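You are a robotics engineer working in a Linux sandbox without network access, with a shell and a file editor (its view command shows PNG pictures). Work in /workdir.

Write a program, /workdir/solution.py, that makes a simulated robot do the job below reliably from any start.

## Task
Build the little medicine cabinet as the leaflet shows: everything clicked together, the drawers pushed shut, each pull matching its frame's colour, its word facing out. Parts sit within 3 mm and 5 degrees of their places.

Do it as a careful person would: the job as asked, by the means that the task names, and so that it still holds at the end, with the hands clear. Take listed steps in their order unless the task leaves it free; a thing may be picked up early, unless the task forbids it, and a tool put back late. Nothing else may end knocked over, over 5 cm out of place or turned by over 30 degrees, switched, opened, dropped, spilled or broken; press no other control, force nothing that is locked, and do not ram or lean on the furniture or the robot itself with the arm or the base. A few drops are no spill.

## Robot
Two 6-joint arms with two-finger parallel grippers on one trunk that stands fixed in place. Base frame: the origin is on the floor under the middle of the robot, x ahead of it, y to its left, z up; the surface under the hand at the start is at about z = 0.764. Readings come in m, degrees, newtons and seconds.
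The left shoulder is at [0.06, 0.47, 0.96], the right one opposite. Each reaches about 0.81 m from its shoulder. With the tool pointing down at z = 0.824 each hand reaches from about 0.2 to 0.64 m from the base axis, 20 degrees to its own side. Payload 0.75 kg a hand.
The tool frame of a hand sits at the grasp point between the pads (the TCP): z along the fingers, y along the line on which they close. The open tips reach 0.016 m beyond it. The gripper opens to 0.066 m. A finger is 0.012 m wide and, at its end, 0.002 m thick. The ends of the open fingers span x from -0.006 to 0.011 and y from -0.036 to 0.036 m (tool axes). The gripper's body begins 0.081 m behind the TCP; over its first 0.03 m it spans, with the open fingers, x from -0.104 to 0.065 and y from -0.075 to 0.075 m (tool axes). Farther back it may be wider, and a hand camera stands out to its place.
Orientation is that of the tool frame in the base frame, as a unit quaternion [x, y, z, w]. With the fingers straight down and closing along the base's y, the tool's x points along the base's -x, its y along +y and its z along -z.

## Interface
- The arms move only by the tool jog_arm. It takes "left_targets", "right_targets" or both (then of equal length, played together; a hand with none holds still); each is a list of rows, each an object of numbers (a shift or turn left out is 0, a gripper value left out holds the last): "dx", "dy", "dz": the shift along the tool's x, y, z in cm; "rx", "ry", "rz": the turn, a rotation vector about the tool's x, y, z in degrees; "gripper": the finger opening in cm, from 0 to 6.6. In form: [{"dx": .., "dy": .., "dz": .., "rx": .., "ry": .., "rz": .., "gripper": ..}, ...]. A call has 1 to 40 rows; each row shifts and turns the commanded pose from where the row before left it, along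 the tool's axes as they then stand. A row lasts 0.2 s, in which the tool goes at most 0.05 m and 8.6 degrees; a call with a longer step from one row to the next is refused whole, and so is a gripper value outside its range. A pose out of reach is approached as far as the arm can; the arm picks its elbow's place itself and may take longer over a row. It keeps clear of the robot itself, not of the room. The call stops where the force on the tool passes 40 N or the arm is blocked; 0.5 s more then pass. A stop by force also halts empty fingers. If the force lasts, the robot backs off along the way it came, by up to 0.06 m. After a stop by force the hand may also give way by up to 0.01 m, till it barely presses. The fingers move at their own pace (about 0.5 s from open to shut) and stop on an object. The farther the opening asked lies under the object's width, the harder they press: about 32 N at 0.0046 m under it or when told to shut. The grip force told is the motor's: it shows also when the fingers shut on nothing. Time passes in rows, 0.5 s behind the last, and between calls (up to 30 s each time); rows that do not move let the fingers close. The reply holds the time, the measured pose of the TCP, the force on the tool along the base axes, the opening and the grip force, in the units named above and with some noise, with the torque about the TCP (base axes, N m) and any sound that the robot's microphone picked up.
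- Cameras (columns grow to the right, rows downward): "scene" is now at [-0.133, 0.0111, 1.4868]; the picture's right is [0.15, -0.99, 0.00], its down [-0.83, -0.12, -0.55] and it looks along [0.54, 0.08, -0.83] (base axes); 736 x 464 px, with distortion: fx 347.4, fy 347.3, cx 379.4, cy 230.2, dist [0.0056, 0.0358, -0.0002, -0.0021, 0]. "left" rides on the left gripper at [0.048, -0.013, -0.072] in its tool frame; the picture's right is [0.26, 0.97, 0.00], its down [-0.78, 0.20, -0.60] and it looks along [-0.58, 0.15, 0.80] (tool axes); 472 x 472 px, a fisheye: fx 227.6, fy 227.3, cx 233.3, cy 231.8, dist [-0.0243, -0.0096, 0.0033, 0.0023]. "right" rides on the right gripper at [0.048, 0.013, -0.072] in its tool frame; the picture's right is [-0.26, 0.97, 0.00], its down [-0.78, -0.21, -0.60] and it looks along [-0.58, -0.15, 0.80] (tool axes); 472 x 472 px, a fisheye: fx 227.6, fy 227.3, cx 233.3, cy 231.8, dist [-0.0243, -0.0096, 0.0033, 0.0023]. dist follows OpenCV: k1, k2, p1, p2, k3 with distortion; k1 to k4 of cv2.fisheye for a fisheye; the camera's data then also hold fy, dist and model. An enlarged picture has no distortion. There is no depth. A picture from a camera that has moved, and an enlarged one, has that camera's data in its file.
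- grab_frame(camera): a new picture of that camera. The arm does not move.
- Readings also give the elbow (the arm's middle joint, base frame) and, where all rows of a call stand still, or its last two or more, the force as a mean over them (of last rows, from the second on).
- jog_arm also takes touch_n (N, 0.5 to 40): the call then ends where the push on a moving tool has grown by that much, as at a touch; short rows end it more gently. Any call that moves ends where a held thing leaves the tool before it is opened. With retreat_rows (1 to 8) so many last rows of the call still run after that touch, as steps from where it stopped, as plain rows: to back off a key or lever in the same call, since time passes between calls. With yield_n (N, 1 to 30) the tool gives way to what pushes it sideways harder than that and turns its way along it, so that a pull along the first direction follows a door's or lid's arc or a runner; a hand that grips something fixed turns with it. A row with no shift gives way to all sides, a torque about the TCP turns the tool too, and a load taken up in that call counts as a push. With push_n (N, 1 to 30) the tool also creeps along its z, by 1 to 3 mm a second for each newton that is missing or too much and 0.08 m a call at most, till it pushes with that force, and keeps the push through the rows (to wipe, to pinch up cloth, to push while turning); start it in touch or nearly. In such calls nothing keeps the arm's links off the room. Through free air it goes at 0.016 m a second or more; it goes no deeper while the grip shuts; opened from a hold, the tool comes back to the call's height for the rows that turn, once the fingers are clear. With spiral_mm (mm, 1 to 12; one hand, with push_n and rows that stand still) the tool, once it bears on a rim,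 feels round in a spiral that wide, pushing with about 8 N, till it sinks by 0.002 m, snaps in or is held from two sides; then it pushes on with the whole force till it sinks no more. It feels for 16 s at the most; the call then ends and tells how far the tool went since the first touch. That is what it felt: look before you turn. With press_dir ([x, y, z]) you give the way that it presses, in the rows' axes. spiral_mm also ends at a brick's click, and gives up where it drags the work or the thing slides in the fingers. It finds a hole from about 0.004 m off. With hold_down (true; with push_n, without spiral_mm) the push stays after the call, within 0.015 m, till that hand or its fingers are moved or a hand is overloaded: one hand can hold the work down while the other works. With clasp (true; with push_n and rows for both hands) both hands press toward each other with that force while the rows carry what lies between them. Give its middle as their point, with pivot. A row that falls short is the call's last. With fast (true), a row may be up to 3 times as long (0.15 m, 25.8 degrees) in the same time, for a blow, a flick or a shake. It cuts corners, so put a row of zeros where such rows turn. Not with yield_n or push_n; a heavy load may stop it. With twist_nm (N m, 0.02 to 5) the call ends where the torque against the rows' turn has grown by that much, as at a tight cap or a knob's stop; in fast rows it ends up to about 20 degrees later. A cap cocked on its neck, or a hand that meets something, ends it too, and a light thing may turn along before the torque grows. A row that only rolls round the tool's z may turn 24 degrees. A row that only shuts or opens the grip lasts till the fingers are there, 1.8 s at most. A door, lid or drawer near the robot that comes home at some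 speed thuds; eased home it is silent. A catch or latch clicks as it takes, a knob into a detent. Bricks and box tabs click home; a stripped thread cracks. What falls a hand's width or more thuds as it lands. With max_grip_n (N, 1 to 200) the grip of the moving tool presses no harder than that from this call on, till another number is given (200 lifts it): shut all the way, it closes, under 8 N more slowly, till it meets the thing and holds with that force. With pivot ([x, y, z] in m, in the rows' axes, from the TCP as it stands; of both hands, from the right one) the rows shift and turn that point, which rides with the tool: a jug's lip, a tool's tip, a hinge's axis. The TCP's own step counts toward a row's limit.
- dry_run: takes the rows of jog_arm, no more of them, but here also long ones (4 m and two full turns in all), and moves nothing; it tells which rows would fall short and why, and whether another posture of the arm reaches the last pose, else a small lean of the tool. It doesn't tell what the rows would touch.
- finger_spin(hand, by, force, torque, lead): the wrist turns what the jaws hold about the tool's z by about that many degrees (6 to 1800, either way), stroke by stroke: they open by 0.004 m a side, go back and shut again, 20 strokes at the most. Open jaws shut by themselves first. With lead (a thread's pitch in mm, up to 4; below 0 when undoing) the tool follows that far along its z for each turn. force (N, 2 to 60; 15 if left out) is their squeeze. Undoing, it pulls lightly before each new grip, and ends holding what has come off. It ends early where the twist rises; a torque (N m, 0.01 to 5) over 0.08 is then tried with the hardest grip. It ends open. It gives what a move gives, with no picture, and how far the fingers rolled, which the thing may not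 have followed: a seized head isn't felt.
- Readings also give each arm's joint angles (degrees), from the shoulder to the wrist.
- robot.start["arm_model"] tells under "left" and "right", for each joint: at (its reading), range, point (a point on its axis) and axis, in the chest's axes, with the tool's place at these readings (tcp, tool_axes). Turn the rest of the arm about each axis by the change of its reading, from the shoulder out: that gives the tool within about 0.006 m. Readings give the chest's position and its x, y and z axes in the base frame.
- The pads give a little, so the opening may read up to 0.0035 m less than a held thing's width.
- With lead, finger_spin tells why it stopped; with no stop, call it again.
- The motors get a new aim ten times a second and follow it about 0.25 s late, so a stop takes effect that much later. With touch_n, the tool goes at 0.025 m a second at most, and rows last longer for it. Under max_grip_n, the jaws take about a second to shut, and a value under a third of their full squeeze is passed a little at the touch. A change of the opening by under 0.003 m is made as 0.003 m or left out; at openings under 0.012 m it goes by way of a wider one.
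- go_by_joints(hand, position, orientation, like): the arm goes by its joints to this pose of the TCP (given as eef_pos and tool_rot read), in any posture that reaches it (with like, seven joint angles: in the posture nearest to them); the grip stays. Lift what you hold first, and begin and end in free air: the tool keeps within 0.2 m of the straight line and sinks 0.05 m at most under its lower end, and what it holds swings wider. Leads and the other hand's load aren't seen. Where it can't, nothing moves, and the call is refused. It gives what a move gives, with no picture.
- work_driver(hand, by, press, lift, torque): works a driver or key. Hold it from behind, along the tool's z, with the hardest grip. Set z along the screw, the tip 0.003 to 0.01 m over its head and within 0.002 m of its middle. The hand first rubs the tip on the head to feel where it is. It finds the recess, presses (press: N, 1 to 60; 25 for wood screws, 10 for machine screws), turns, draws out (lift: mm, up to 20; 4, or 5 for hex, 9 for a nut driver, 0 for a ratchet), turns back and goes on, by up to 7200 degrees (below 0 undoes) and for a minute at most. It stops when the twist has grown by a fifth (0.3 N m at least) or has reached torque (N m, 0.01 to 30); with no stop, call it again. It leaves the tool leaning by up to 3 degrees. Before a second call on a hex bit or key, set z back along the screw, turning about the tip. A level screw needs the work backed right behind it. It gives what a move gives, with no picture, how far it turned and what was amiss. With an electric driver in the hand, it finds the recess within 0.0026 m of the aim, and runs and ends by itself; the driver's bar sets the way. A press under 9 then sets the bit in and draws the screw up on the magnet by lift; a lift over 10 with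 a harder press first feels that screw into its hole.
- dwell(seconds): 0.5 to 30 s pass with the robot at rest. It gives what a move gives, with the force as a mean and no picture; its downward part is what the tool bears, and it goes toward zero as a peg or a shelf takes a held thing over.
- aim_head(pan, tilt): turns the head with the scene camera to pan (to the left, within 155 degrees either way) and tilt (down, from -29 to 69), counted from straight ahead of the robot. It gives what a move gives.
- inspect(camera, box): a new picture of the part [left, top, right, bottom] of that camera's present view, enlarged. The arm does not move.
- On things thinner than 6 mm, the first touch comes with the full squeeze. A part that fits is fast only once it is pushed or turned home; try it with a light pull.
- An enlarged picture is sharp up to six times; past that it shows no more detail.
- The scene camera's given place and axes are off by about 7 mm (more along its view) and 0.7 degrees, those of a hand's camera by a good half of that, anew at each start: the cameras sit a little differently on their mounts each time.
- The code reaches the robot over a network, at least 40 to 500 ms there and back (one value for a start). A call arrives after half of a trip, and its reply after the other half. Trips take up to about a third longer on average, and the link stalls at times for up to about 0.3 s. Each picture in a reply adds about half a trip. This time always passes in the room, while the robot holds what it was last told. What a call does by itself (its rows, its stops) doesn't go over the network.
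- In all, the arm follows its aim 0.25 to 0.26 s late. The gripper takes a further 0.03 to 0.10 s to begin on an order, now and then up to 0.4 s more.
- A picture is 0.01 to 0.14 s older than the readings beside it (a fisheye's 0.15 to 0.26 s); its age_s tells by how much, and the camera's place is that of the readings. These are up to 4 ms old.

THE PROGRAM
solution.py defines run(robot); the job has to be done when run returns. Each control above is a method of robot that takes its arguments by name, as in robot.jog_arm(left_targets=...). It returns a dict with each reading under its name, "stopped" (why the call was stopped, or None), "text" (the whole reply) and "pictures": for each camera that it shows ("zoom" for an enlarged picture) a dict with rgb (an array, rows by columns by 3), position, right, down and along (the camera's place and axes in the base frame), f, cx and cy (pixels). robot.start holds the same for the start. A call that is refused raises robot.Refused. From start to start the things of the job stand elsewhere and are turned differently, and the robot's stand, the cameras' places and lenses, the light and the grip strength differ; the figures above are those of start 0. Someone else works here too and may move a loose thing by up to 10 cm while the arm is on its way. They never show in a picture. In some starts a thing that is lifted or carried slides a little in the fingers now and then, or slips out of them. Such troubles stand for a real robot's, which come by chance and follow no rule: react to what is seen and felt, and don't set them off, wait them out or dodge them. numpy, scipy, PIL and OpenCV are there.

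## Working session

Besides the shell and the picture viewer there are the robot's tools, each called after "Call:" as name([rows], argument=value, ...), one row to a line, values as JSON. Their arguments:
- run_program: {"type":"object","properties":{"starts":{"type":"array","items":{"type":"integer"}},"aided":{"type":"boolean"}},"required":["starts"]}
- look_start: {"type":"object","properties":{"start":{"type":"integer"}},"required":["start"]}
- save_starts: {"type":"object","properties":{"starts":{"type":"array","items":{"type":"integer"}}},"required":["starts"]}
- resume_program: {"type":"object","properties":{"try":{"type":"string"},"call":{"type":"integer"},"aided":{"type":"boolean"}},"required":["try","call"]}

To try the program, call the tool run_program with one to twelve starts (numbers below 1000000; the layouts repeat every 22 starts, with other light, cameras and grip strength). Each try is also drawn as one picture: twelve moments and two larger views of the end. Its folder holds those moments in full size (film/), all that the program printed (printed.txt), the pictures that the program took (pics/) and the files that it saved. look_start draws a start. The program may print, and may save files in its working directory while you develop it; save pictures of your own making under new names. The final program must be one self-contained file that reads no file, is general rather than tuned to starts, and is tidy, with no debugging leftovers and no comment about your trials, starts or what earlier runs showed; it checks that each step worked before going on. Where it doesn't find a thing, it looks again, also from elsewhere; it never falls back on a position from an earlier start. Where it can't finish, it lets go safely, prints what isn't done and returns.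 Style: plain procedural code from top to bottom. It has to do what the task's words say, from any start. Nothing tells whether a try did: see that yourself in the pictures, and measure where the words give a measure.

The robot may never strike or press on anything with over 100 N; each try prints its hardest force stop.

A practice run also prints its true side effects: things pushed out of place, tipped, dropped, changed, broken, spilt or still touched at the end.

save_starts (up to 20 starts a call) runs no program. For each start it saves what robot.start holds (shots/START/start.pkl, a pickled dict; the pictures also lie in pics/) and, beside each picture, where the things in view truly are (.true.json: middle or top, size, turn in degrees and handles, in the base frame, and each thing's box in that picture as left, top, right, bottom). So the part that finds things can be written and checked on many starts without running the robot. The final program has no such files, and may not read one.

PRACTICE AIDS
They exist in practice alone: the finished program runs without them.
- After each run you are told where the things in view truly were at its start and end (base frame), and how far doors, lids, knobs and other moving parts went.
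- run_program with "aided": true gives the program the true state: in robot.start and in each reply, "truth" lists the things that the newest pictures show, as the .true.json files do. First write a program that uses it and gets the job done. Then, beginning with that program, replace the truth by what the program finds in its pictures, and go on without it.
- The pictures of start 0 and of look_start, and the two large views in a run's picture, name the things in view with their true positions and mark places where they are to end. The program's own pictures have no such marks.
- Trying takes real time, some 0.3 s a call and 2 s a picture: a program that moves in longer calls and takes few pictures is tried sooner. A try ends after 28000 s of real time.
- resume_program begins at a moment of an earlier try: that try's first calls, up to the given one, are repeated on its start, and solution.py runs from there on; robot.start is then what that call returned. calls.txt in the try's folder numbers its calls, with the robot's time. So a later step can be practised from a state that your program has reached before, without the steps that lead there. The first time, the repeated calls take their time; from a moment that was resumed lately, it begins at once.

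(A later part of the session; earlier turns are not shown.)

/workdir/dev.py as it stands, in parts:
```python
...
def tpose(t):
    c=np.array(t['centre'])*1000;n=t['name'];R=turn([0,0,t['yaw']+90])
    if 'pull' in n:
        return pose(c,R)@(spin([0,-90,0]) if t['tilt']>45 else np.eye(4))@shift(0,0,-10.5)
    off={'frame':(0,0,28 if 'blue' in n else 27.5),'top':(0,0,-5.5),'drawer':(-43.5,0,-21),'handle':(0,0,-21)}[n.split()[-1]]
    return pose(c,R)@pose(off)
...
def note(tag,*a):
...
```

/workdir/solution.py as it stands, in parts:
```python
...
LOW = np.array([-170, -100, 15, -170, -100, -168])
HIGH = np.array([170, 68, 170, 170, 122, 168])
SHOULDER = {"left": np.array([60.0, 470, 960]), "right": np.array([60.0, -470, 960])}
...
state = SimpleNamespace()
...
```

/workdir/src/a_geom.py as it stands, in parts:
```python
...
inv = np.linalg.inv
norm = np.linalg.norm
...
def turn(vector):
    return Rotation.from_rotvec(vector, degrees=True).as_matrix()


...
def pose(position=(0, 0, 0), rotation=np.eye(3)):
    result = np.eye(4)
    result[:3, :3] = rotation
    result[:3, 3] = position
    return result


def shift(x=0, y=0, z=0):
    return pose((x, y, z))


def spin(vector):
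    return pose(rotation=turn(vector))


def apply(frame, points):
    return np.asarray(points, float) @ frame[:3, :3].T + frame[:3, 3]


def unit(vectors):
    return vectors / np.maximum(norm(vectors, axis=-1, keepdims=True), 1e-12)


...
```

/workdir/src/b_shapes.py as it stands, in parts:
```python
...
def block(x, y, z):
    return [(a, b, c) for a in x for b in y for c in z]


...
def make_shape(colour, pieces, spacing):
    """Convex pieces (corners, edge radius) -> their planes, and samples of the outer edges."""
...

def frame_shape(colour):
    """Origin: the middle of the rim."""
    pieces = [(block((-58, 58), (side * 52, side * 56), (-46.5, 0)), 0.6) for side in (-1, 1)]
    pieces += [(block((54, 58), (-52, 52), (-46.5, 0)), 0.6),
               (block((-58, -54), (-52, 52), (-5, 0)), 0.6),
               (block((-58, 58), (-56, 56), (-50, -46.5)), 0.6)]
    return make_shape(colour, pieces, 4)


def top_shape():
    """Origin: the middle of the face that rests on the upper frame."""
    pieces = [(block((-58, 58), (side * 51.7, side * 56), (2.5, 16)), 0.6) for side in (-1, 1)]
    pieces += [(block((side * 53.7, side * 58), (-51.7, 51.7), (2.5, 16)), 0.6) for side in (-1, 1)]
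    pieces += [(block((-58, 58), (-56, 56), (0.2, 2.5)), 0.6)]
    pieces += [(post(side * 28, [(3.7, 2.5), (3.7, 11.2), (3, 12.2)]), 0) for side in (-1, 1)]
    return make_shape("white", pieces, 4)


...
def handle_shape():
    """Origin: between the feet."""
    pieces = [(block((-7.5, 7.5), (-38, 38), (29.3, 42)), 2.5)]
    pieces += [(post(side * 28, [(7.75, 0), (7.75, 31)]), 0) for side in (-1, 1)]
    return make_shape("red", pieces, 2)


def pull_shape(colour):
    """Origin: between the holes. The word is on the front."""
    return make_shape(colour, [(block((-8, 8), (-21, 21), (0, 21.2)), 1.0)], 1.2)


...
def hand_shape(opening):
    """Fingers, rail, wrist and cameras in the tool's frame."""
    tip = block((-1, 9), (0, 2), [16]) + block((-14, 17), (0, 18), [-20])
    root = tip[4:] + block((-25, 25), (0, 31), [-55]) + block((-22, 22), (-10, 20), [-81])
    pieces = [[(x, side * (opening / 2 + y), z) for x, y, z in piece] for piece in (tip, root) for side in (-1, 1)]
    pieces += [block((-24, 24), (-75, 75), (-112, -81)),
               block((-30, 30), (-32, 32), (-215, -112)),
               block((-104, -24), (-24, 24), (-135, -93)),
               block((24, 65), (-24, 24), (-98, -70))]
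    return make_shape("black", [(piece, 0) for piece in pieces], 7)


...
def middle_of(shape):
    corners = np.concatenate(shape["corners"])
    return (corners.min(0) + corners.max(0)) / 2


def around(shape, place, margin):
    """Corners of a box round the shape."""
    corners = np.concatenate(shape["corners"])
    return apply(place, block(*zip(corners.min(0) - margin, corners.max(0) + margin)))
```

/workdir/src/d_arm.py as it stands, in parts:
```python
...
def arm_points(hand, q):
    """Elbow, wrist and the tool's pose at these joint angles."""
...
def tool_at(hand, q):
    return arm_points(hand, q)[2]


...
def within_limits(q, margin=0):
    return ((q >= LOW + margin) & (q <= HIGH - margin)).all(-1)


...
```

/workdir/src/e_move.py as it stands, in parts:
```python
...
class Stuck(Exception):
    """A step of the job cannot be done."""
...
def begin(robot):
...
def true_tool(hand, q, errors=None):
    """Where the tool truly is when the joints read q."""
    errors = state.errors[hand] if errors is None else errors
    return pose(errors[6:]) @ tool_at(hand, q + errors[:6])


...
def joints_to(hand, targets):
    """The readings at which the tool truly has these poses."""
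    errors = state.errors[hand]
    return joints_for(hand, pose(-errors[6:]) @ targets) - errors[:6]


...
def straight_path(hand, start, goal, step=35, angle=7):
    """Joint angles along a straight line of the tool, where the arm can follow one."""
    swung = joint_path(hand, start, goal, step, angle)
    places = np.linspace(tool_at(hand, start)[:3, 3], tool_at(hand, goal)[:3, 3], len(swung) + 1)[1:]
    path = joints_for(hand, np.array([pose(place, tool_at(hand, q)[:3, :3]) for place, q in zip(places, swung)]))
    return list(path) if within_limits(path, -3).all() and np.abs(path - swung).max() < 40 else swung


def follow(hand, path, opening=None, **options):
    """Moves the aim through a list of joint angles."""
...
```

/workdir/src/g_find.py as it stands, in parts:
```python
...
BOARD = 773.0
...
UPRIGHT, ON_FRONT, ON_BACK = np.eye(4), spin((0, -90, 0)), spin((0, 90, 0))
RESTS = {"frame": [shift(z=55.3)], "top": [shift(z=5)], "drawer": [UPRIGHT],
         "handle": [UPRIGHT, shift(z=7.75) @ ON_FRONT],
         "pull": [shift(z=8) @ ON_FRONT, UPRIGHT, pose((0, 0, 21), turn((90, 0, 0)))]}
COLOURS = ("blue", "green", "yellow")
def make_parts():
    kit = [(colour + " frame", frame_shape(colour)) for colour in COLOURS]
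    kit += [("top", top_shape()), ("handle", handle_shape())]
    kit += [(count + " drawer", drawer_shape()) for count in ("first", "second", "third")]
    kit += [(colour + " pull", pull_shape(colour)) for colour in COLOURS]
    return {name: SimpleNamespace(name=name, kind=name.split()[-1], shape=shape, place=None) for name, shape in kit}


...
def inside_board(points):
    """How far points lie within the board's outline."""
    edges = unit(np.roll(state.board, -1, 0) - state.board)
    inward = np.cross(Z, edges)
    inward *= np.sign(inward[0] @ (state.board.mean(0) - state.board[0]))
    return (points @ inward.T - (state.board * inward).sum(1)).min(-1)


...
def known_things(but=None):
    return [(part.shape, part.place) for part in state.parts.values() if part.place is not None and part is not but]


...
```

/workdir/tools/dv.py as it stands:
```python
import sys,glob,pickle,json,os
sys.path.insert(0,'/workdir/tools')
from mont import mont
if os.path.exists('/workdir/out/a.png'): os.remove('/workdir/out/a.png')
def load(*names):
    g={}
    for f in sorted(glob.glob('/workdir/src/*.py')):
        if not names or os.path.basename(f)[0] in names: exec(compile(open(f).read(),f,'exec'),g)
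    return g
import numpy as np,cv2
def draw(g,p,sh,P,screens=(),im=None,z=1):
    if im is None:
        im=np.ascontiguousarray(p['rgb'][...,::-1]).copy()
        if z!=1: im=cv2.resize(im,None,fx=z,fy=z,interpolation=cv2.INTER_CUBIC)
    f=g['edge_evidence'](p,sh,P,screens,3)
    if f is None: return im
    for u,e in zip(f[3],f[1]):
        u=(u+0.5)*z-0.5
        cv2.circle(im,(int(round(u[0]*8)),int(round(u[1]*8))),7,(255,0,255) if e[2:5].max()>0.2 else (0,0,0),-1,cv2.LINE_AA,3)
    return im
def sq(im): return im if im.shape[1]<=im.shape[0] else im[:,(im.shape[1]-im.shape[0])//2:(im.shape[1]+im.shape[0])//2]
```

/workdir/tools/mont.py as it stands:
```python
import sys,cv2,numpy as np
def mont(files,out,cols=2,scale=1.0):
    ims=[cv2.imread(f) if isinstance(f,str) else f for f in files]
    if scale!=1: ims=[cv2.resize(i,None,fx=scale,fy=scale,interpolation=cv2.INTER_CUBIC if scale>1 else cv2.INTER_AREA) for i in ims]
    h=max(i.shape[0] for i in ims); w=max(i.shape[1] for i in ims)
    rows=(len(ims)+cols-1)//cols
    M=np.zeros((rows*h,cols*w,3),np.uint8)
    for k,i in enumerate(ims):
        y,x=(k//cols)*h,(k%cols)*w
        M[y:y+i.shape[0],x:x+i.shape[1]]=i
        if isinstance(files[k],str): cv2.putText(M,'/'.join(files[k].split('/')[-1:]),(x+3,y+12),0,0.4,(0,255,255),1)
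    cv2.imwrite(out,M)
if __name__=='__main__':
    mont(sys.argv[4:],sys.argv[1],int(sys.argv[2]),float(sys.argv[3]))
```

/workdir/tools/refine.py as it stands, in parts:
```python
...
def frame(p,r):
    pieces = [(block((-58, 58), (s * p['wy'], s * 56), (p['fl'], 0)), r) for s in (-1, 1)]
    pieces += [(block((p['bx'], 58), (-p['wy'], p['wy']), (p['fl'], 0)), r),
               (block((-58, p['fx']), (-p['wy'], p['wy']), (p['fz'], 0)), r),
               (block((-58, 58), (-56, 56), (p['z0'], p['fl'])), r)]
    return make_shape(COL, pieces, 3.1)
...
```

View /workdir/out/a.png

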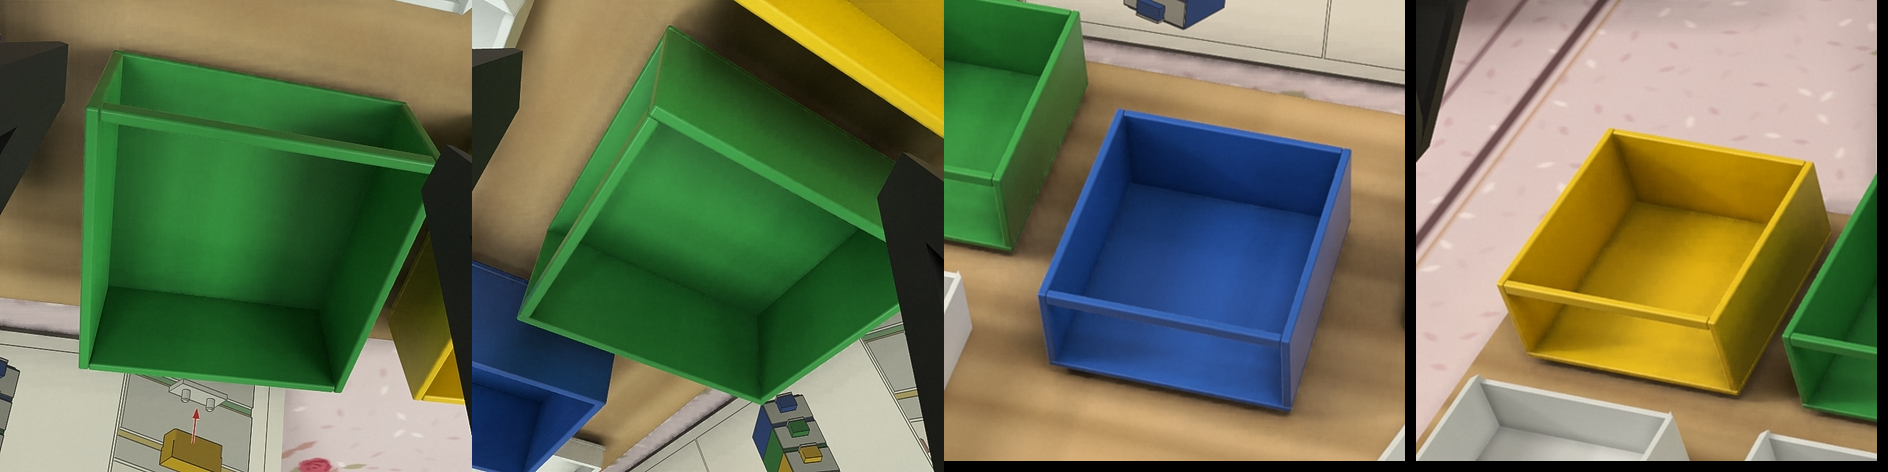

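```bash
cd /workdir && python3 - <<'E'
s=open('/workdir/src/b_shapes.py').read()
a=s.index('def frame_shape');b=s.index('def top_shape')
s=s[:a]+'''def frame_shape(colour):
    """Origin: the middle of the rim."""
    pieces = [block((-58, 58), (side * 52, side * 56), (-46.5, 0)) for side in (-1, 1)]
    pieces += [block((54, 58), (-52, 52), (-46.5, 0)),
               block((-58, -54), (-52, 52), (-6, 0)),
               block((-58, 58), (-56, 56), (-49.6, -46.5))]
    return make_shape(colour, [(piece, 1.0) for piece in pieces], 4)


'''+s[b:]
s=s.replace("(0, 21.2)), 1.0)], 1.2)","(0, 21.2)), 0.9)], 1.2)").replace("(29.3, 42)), 2.5)","(29.2, 42)), 2.3)").replace("[(7.75, 0), (7.75, 31)]","[(7.85, 0), (7.85, 31)]")
s=s.replace('''    pieces += [block((-24, 24), (-75, 75), (-112, -81)),
               block((-30, 30), (-32, 32), (-215, -112)),
               block((-104, -24), (-24, 24), (-135, -93)),
               block((24, 65), (-24, 24), (-98, -70))]''','''    pieces += [block((-29, 29), (-80, 80), (-115, -76)),
               block((-36, 36), (-38, 38), (-225, -115)),
               block((-108, -29), (-28, 28), (-140, -89)),
               block((29, 67), (-28, 28), (-100, -64))]''').replace('''"""Fingers, rail, wrist and cameras in the tool's frame."""''','''"""The fingers and, with a margin round them, the rail, wrist and cameras, in the tool's frame."""''')
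open('/workdir/src/b_shapes.py','w').write(s)
s=open('/workdir/src/g_find.py').read()
s=s.replace("shift(z=7.75)","shift(z=7.85)")
s=s.replace("shape=shape, place=None)","shape=shape, place=None, grip=None)")
open('/workdir/src/g_find.py','w').write(s)
E
cat > src/h_plan.py <<'E'

# ---------------------------------------------------------------- keeping clear

FAR = 30.0
PARKED = np.array([0, -25, 112, 0, 93, 0.0])


def distance(shape, points):
    """How near points come to a shape (never more than they truly do, and at most FAR)."""
    if "planes" not in shape:
        shape["planes"] = np.concatenate(shape["solids"])
        shape["starts"] = np.cumsum([0] + [len(planes) for planes in shape["solids"][:-1]])
        shape["bounds"] = around(shape, UPRIGHT, FAR)[[0, -1]]
    points = points[((points > shape["bounds"][0]) & (points < shape["bounds"][1])).all(1)]
    if len(points) == 0:
        return FAR
    heights = points @ shape["planes"][:, :3].T + shape["planes"][:, 3]
    return min(FAR, np.maximum.reduceat(heights, shape["starts"], axis=1).min())


def room_for(shape, place, things):
    """How near a shape comes to any of the things."""
    room = FAR
    for other, other_place in things:
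        relative = inv(other_place) @ place
        room = min(room, distance(other, apply(relative, shape["edges"][:, :3])),
                   distance(shape, apply(inv(relative), other["edges"][:, :3])))
    return room


def room_over_board(points):
    """Tall things may stand beside and behind the board: how near points come to that space."""
    funnel = inside_board(points) + 22 + 0.35 * (points[:, 2] - BOARD)
    return np.maximum(funnel, state.board[:, 0].mean() - points[:, 0]).min()


def room_for_arm(hand, q, opening, things):
    place, shape = true_tool(hand, q), hand_shape(opening)
    elbow, wrist, _ = arm_points(hand, q)
    forearm = np.linspace(wrist, elbow, 12)
    room = min(room_for(shape, place, things), room_over_board(apply(place, np.concatenate(shape["corners"]))),
               apply(place, np.concatenate(shape["corners"][2:]))[:, 2].min() - BOARD)
    for other, other_place in things:
        low, high = around(other, UPRIGHT, 0)[[0, -1]]
        points = apply(inv(other_place), forearm)
        room = min(room, norm(points - np.clip(points, low, high), axis=1).min() - 42)
    return room


def room_on_way(hand, q):
    """Free room round the arm and what it carries."""
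    load, place, opening = state.held[hand], true_tool(hand, q), round(state.gap[hand])
    things = known_things(load)
    room = min(room_for_arm(hand, q, opening, things), place[2, 3] + 16 * place[2, 2] - BOARD)
    if load is not None:
        place = place @ inv(load.grip)
        corners = around(load.shape, place, 0)
        room = min(room, room_for(load.shape, place, things), room_over_board(corners), corners[:, 2].min() - BOARD)
    return room


def raised(hand, q, height, inward):
    place = true_tool(hand, q)
    way = height * Z + inward * unit((SHOULDER[hand] - place[:3, 3]) * (1, 1, 0))
    return np.clip(joints_to(hand, pose(way) @ place), LOW + 4, HIGH - 4)


def travel(hand, goal, opening=None):
    """Moves through free air to these joint angles, by the shortest way that keeps well clear."""
    start = state.aim[hand]
    heights = [tool_at(hand, q)[2, 3] for q in (start, goal)]
    ways = [[goal]]
    for level in (870, 910, 960, 1010, 1060, 1110):
        ways += [[raised(hand, q, max(level - height, 0), inward) for q, height in zip((start, goal), heights)] + [goal]
                 for inward in (0, 60, 130) if level > min(heights)]
    ends = [(true_tool(hand, q)[:3, 3], room_on_way(hand, q)) for q in (start, goal)]
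    best = None
    for way in ways:
        path = [start]
        for q in way:
            path += straight_path(hand, path[-1], q, 25, 6) + [q]
        cost = len(path)
        for q in path[1:-1]:
            if best is not None and cost > best[0]:
                break
            wanted = min(22, *(room + 0.25 * norm(true_tool(hand, q)[:3, 3] - end) for end, room in ends))
            cost += 0.3 * max(wanted - room_on_way(hand, q), 0) ** 2
        if best is None or cost < best[0]:
            best = cost, path
        if best[0] == len(best[1]):
            break
    note("travel", hand, len(best[1]), best[0] - len(best[1]))
    if best[0] - len(best[1]) > 400:
        raise Stuck(f"the {hand} arm finds no clear way")
    follow(hand, best[1][1:], opening)


# ---------------------------------------------------------------- choosing grasps

def grasp_at(point, approach, closing, depth):
    """The tool's pose with a point between its pads, `depth` behind the fingertips."""
    return pose(point, np.c_[np.cross(closing, approach), closing, approach]) @ shift(-3.5, 0, depth - 16)


@cache
def grasps_of(name):
    """The ways to hold a part: the tool's pose on it, the width held, the opening to come with, and a cost."""
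    part = state.parts[name]
    slight, wide, full = range(-30, 31, 10), range(-50, 51, 10), range(0, 360, 15)
    if part.kind == "frame":
        holds = [((0, y, -8), Y, -Z, slight, 14, 4, 24, 0) for y in (-54, 54)] + [((56, 0, -8), X, -Z, slight, 14, 4, 24, 0.3)]
    elif part.kind == "top":
        holds = [((0, 53.85 * side, 10), Y, -Z, slight, 5, 4.3, 22, 0) for side in (-1, 1)]
        holds += [((55.85 * side, 0, 10), X, -Z, slight, 5, 4.3, 22, 0) for side in (-1, 1)]
    elif part.kind == "drawer":
        holds = [((x, y, 28), Y, -Z, wide, 10, 2.8, 20, 0) for x in (40, 50) for y in (-49.6, 49.6)]
        holds += [((x, 0, z), X, -Z, slight, 10, 3, 20, 0.3) for x, z in ((108.8, 25), (-1.6, 33))]
    elif part.kind == "handle":
        holds = [((0, 0, 35.6), X, -Z, wide, 8, 15, 34, 0)]
    else:
        holds = [((0, 0, 10.6), Y, -Z, full, 4, 42, 54, 0), ((0, 0, 10.6), X, -Z, full, 4, 16, 28, 0.5),
                 ((0, 0, 10.6), Z, X, full, 4, 21, 33, 0.5)]
    grasps = [SimpleNamespace(pose=grasp_at(point, turn(angle * axis) @ approach, side * axis, depth),
                              width=width, opening=opening, cost=cost)
              for point, axis, approach, angles, depth, width, opening, cost in holds for angle in angles for side in (-1, 1)]
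    return [grasp for grasp in grasps if room_for(hand_shape(grasp.opening), grasp.pose, [(part.shape, UPRIGHT)]) > 1.5]


def strain(hand, tools):
    """How awkward it is for an arm to have its tool in these poses."""
    q = joints_to(hand, tools)
    tight = np.maximum((15, 15, 25, 25, 22, 25) - np.minimum(q - LOW, HIGH - q), 0) / 20
    cost = (tight ** 2).sum(-1) + (q[..., 3] / 130) ** 2 + (q[..., 5] / 260) ** 2 + 1.5 * (1 + tools[..., 2, 2])
    body = np.concatenate(hand_shape(40)["corners"][4:])
    lowest = (tools[..., 2, :3] @ body.T).min(-1) + tools[..., 2, 3]
    return np.where(within_limits(q, 5) & (lowest > BOARD + 4), cost, np.inf)


def approach_cost(hand, grasp, place, back, things):
    """What speaks against holding a part here and moving the hand away by each of the ways `back`."""
    q = joints_to(hand, np.array([pose(way) @ place @ grasp.pose for way in [0 * Z] + back]))
    if not within_limits(q, 1).all():
        return np.inf
    room = min(room_for_arm(hand, angles, grasp.opening, things) for angles in q)
    return np.inf if room < 2.5 else 0.1 * max(12 - room, 0)


def free_spots(part):
    low, high = state.board.min(0), state.board.max(0)
    size = norm(np.ptp(around(part.shape, UPRIGHT, 0), axis=0)[:2])
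    points = np.array(block(np.arange(low[0], high[0], 50), np.arange(low[1], high[1], 50), [BOARD]))
    middle = middle_of(part.shape)
    return [pose(point) @ spin(yaw * Z) @ pose(apply(rest, middle) * (-1, -1, 0)) @ rest
            for point in points[inside_board(points) > size / 2 + 15]
            for yaw in range(0, 360, 30) for rest in RESTS[part.kind][:2]]


def plan(part, goals, way_out):
    """The first move that brings a part to one of the goals, setting it down on the way if the grip has to change.

    way_out: the way by which a part would leave a goal. Returns the hand, the grasp, where to
    put the part, and whether that is a goal.
    """
    things, grasps = known_things(part), grasps_of(part.name)
    holds = [(hand, grasp) for hand in SHOULDER for grasp in grasps]
    checked = set()
    for moves in (1, 2, 3):
        if moves < 3:
            places = np.array([part.place] + goals + (free_spots(part) if moves > 1 else []))
            tools = places[:, None] @ np.array([grasp.pose for grasp in grasps])
            cost = np.hstack([strain(hand, tools) for hand in SHOULDER]) + [grasp.cost for _, grasp in holds]
            is_goal = (np.arange(len(places)) - 1) // len(goals) == 0
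            checked.clear()
        for _ in range(1500):
            value, choices = np.where(is_goal, 0.0, np.inf), []
            for _ in range(moves):
                onward = cost + value[:, None]
                total = cost + onward.min(0)
                choices.append((total.argmin(1), onward.argmin(0)))
                start_value, value = total[0].min(), np.where(is_goal, np.inf, total.min(1))
            if start_value == np.inf:
                break
            route, here = [], 0
            for hold_from, place_for in choices[::-1]:
                hold = hold_from[here]
                route += [(here, hold), (place_for[hold], hold)]
                here = place_for[hold]
            fresh = [stop for stop in route if stop not in checked]
            if not fresh:
                note("plan", part.name, moves, start_value, [(holds[h][0], np.int32((places[p] @ holds[h][1].pose)[:3, 3]).tolist(), np.int32(joints_to(holds[h][0], places[p] @ holds[h][1].pose)).tolist()) for p, h in route[:2]])
                return *holds[route[0][1]], places[route[1][0]], moves == 1
            for index, hold in fresh:
                checked.add((index, hold))
                (hand, grasp), place = holds[hold], places[index]
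                if index > len(goals) and room_for(part.shape, place, things) < 15:
                    cost[index] = np.inf
                else:
                    back = [-30 * (place @ grasp.pose)[:3, 2], way_out if is_goal[index] else 35 * Z]
                    cost[index, hold] += approach_cost(hand, grasp, place, back, things)
    raise Stuck(f"no way found to take the {part.name} to its place")

E
cat > tools/plan_test.py <<'E'
import sys,time;sys.path.insert(0,'tools')
from dv import *
g=load();exec(open('dev.py').read(),g);globals().update({k:v for k,v in g.items() if not k.startswith('__')})
def setup(n):
    T=json.load(open(f'shots/{n}/pics/000_scene.true.json'))['things']
    class R: start=pickle.load(open(f'shots/{n}/start.pkl','rb'))
    begin(R);P=state.parts;dr=[t for t in T if t['name']=='small drawer']
    for name,p in P.items():
        ts=[t for t in T if t['name'].split()[-1]==p.kind and(p.kind in('top','handle') or t['name'].split()[0]==name.split()[0])]
        if p.kind=='drawer': ts=[dr.pop()] if dr else []
        if not ts: return False
        p.place=tpose(ts[0])
    b=P['blue frame'].place[:3,3];state.board=np.array([(b[0]-30+x,b[1]+y,773) for x,y in((-170,-380),(170,-380),(170,380),(-170,380))]);return True
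if __name__=='__main__':
  for n in map(int,sys.argv[1:]):
    if not setup(n): print(n,'incomplete');continue
    P=state.parts;B=P['blue frame'].place;print('layout',n)
    seq=[('green frame',shift(z=50),Z),('yellow frame',shift(z=100),Z),('top',shift(z=100),Z),('handle',shift(z=102.5),Z)]
    for k,(d,c) in enumerate(zip(('third','second','first'),COLOURS)): seq+=[(d+' drawer',shift(-58,0,-46.5+50*k),-X),(c+' pull',shift(-72,0,-43+50*k),Z)]
    for name,seat,out in seq:
        p=P[name];goals=[B@seat@(shift(x=-68) if p.kind=='drawer' else UPRIGHT)]+([B@seat@spin(180*Z)] if name in('top','handle') else [])
        t=time.time()
        try:
          for i in range(4):
            h,gr,pl,done=plan(p,goals,out*(60 if p.kind=='drawer' else 35));p.place=pl
            if done: break
        except Stuck as e: print('FAIL',e)
        p.place=B@seat
        if time.time()-t>5: print('  time %.0f'%(time.time()-t))
E
python3 tools/plan_test.py 3 4 2>&1 | cut -c1-200
```

```text
layout 3
  . plan green frame 1 0.09 [('left', [508, 316, 821], [-18, 33, 87, 0, 59, -18]), ('left', [448, 166, 873], [-38, 32, 77, 0, 69, -38])]
  . plan yellow frame 1 0.01 [('left', [508, 569, 821], [12, 31, 91, 0, 57, 12]), ('left', [448, 274, 923], [-26, 18, 91, 0, 70, -26])]
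  . plan top 1 0.38 [('left', [449, 66, 798], [-46, 53, 55, 0, 71, 43]), ('left', [389, 216, 950], [-37, 13, 93, 0, 72, 52])]
  . plan handle 2 0.58 [('right', [540, -69, 817], [34, 59, 41, 17, 68, -60]), ('right', [345, -59, 817], [50, 31, 95, 20, 39, -54])]
  . plan handle 1 0.14 [('left', [345, -62, 817], [-60, 55, 47, -5, 68, 31]), ('left', [445, 217, 975], [-29, 17, 83, -9, 74, 62])]
  . plan third drawer 1 2.97 [('left', [330, 564, 804], [29, 4, 153, -107, 14, -46]), ('left', [352, 269, 813], [-46, 11, 136, 65, 23, 74])]
FAIL no way found to take the blue pull to its place
  . plan second drawer 1 0.72 [('left', [337, 320, 807], [-35, 7, 140, 37, 19, -69]), ('left', [360, 170, 867], [-52, 15, 110, 23, 43, -67])]
FAIL no way found to take the green pull to its place
  . plan first drawer 1 0.14 [('left', [338, 119, 807], [-55, 28, 100, 11, 45, -62]), ('left', [361, 269, 917], [-36, 2, 116, 7, 53, -40])]
FAIL no way found to take the yellow pull to its place
layout 4
  . plan green frame 1 0.11 [('left', [508, 216, 821], [-29, 41, 73, 0, 65, -29]), ('left', [448, 66, 873], [-46, 48, 49, 0, 81, -46])]
  . plan yellow frame 1 0.02 [('left', [508, 469, 821], [0, 29, 94, 0, 55, 0]), ('left', [448, 174, 923], [-37, 28, 74, 0, 76, -37])]
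FAIL no way found to take the top to its place
  . plan handle 2 1.43 [('right', [540, -166, 816], [32, 53, 50, 0, 75, -57]), ('right', [393, -156, 816], [43, 31, 92, 0, 56, -76])]
  . plan handle 1 1.3 [('left', [393, -157, 816], [-62, 62, 42, 2, 35, -4]), ('left', [445, 122, 975], [-29, 19, 88, -41, 57, 79])]
  . plan third drawer 1 2.91 [('left', [330, 365, 804], [-31, 4, 152, 102, 15, 49]), ('left', [352, 70, 813], [-64, 33, 96, 40, 43, 87])]
FAIL no way found to take the blue pull to its place
  . plan second drawer 1 0.44 [('left', [337, 220, 807], [-50, 16, 125, 32, 28, -77]), ('left', [360, 70, 867], [-59, 28, 88, 21, 53, -71])]
FAIL no way found to take the green pull to its place
  . plan first drawer 1 0.11 [('left', [252, -56, 807], [-68, 45, 69, -3, 56, 21]), ('left', [361, 70, 917], [-56, 27, 78, 8, 68, -59])]
FAIL no way found to take the yellow pull to its place
```

```bash
cd /workdir && cat > /tmp/t.py <<'E'
import sys;sys.path.insert(0,'tools')
from plan_test import *
setup(4);P=state.parts;B=P['blue frame'].place
for n in('blue frame','top','first drawer','handle','blue pull'): print(n,len(grasps_of(n)))
def show(p,place,way):
    for h in SHOULDER:
        for gr in grasps_of(p.name):
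            T=place@gr.pose;s=strain(h,T)
            if s<9 and(p.kind!='pull' or gr.width==42):
                q=joints_to(h,T);print(h,T[:3,3].round(),T[:3,2].round(2),'x',T[:3,0].round(1),q.round(),'%.1f'%s,'%.1f'%approach_cost(h,gr,place,[-30*T[:3,2],way],known_things(p)),'%.1f'%room_for_arm(h,q,gr.opening,known_things(p)))
P['green frame'].place=B@shift(z=50);P['yellow frame'].place=B@shift(z=100)
show(P['top'],P['top'].place,35*Z)
P['top'].place=B@shift(z=100);P['handle'].place=B@shift(z=102.5);P['third drawer'].place=B@shift(-58,0,-46.5)
print();show(P['blue pull'],B@shift(-72,0,-43),35*Z)
E
python3 /tmp/t.py
```

```text
blue frame 42
top 24
first drawer 108
handle 22
blue pull 144
right [500. -84. 798.] [ 0.17  0.   -0.98] x [1.  0.  0.2] [  44.   53.   56.   -8.   64. -133.] 0.3 0.0 19.0
right [507. -84. 799.] [ 0.17  0.   -0.98] x [-1.   0.  -0.2] [43. 54. 53. -8. 65. 46.] 0.1 0.0 15.9
right [502. -84. 798.] [ 0.  0. -1.] x [1. 0. 0.] [  41.   61.   39.    0.   80. -139.] 0.5 0.0 15.3
right [449. -26. 798.] [ 0.  0. -1.] x [ 0. -1.  0.] [ 49.  63.  36.   0.  81. -41.] 0.4 inf -9.5
right [449. -34. 798.] [ 0.  0. -1.] x [0. 1. 0.] [ 48.  60.  41.   0.  79. 138.] 0.4 0.0 30.0
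right [449. -28. 799.] [ 0.    0.17 -0.98] x [ 0.  -1.  -0.2] [ 46.  54.  54.   8.  65. -47.] 0.1 inf 1.6
right [449. -35. 798.] [ 0.    0.17 -0.98] x [0.  1.  0.2] [ 46.  53.  57.   8.  64. 133.] 0.3 0.0 27.8

left [370. 120. 809.] [ 0.  0. -1.] x [1. 0. 0.] [-49.  34.  90.   0.  56. 131.] 0.3 inf -18.5
left [376. 120. 809.] [ 0.  0. -1.] x [-1.  0.  0.] [-48.  35.  88.   0.  57. -48.] 0.0 inf -21.4
left [373. 120. 809.] [-0.26  0.   -0.97] x [ 1.   0.  -0.3] [-44.  41.  78. -11.  72. 140.] 0.3 inf -18.8
left [379. 120. 807.] [-0.26  0.   -0.97] x [-1.   0.   0.3] [-43.  42.  76. -11.  73. -39.] 0.1 inf -23.0
left [376. 120. 809.] [-0.5   0.   -0.87] x [ 0.9  0.  -0.5] [-40.  51.  63. -19.  90. 144.] 0.5 inf -26.3
left [382. 120. 805.] [-0.5   0.   -0.87] x [-0.9  0.   0.5] [-40.  52.  62. -19.  90. -36.] 0.2 inf -23.6
left [379. 120. 808.] [-0.71  0.   -0.71] x [ 0.7  0.  -0.7] [-37.  63.  46. -27. 108. 143.] 1.2 inf -35.0
left [364. 120. 806.] [ 0.87  0.   -0.5 ] x [-0.5  0.  -0.9] [ -69.   36.  114.   91.   54. -145.] 1.6 0.7 5.0
left [362. 120. 803.] [ 0.71  0.   -0.71] x [0.7 0.  0.7] [-65.  31. 112.  74.  42.  54.] 0.8 0.8 4.0
left [367. 120. 808.] [ 0.71  0.   -0.71] x [-0.7  0.  -0.7] [ -65.   31.  112.   73.   42. -125.] 1.0 0.7 4.7
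left [364. 120. 805.] [ 0.5   0.   -0.87] x [0.9 0.  0.5] [-60.  29. 107.  46.  37.  85.] 0.4 inf 3.9
left [370. 120. 809.] [ 0.5   0.   -0.87] x [-0.9  0.  -0.5] [-59.  29. 106.  45.  37. -94.] 0.5 inf -20.5
left [367. 120. 807.] [ 0.26  0.   -0.97] x [1.  0.  0.3] [-54.  30. 100.  18.  43. 114.] 0.3 inf -3.3
left [373. 120. 809.] [ 0.26  0.   -0.97] x [-1.   0.  -0.3] [-53.  30.  98.  17.  44. -65.] 0.1 inf -20.1
```

```bash
cd /workdir; ls; wc -l src/*.py dev.py
```

```text
__pycache__
dev.py
dev_old.py
e1.py
e2.py
e3.py
e4.py
e5.py
e6.py
e7.py
e8.py
mk.sh
out
pics
runs
shots
solution.py
src
src_old
start0
tools
xlib.py
   67 src/a_geom.py
  135 src/b_shapes.py
  231 src/c_see.py
   53 src/d_arm.py
  114 src/e_move.py
   73 src/f_look.py
  162 src/g_find.py
  201 src/h_plan.py
   50 dev.py
 1086 total
```

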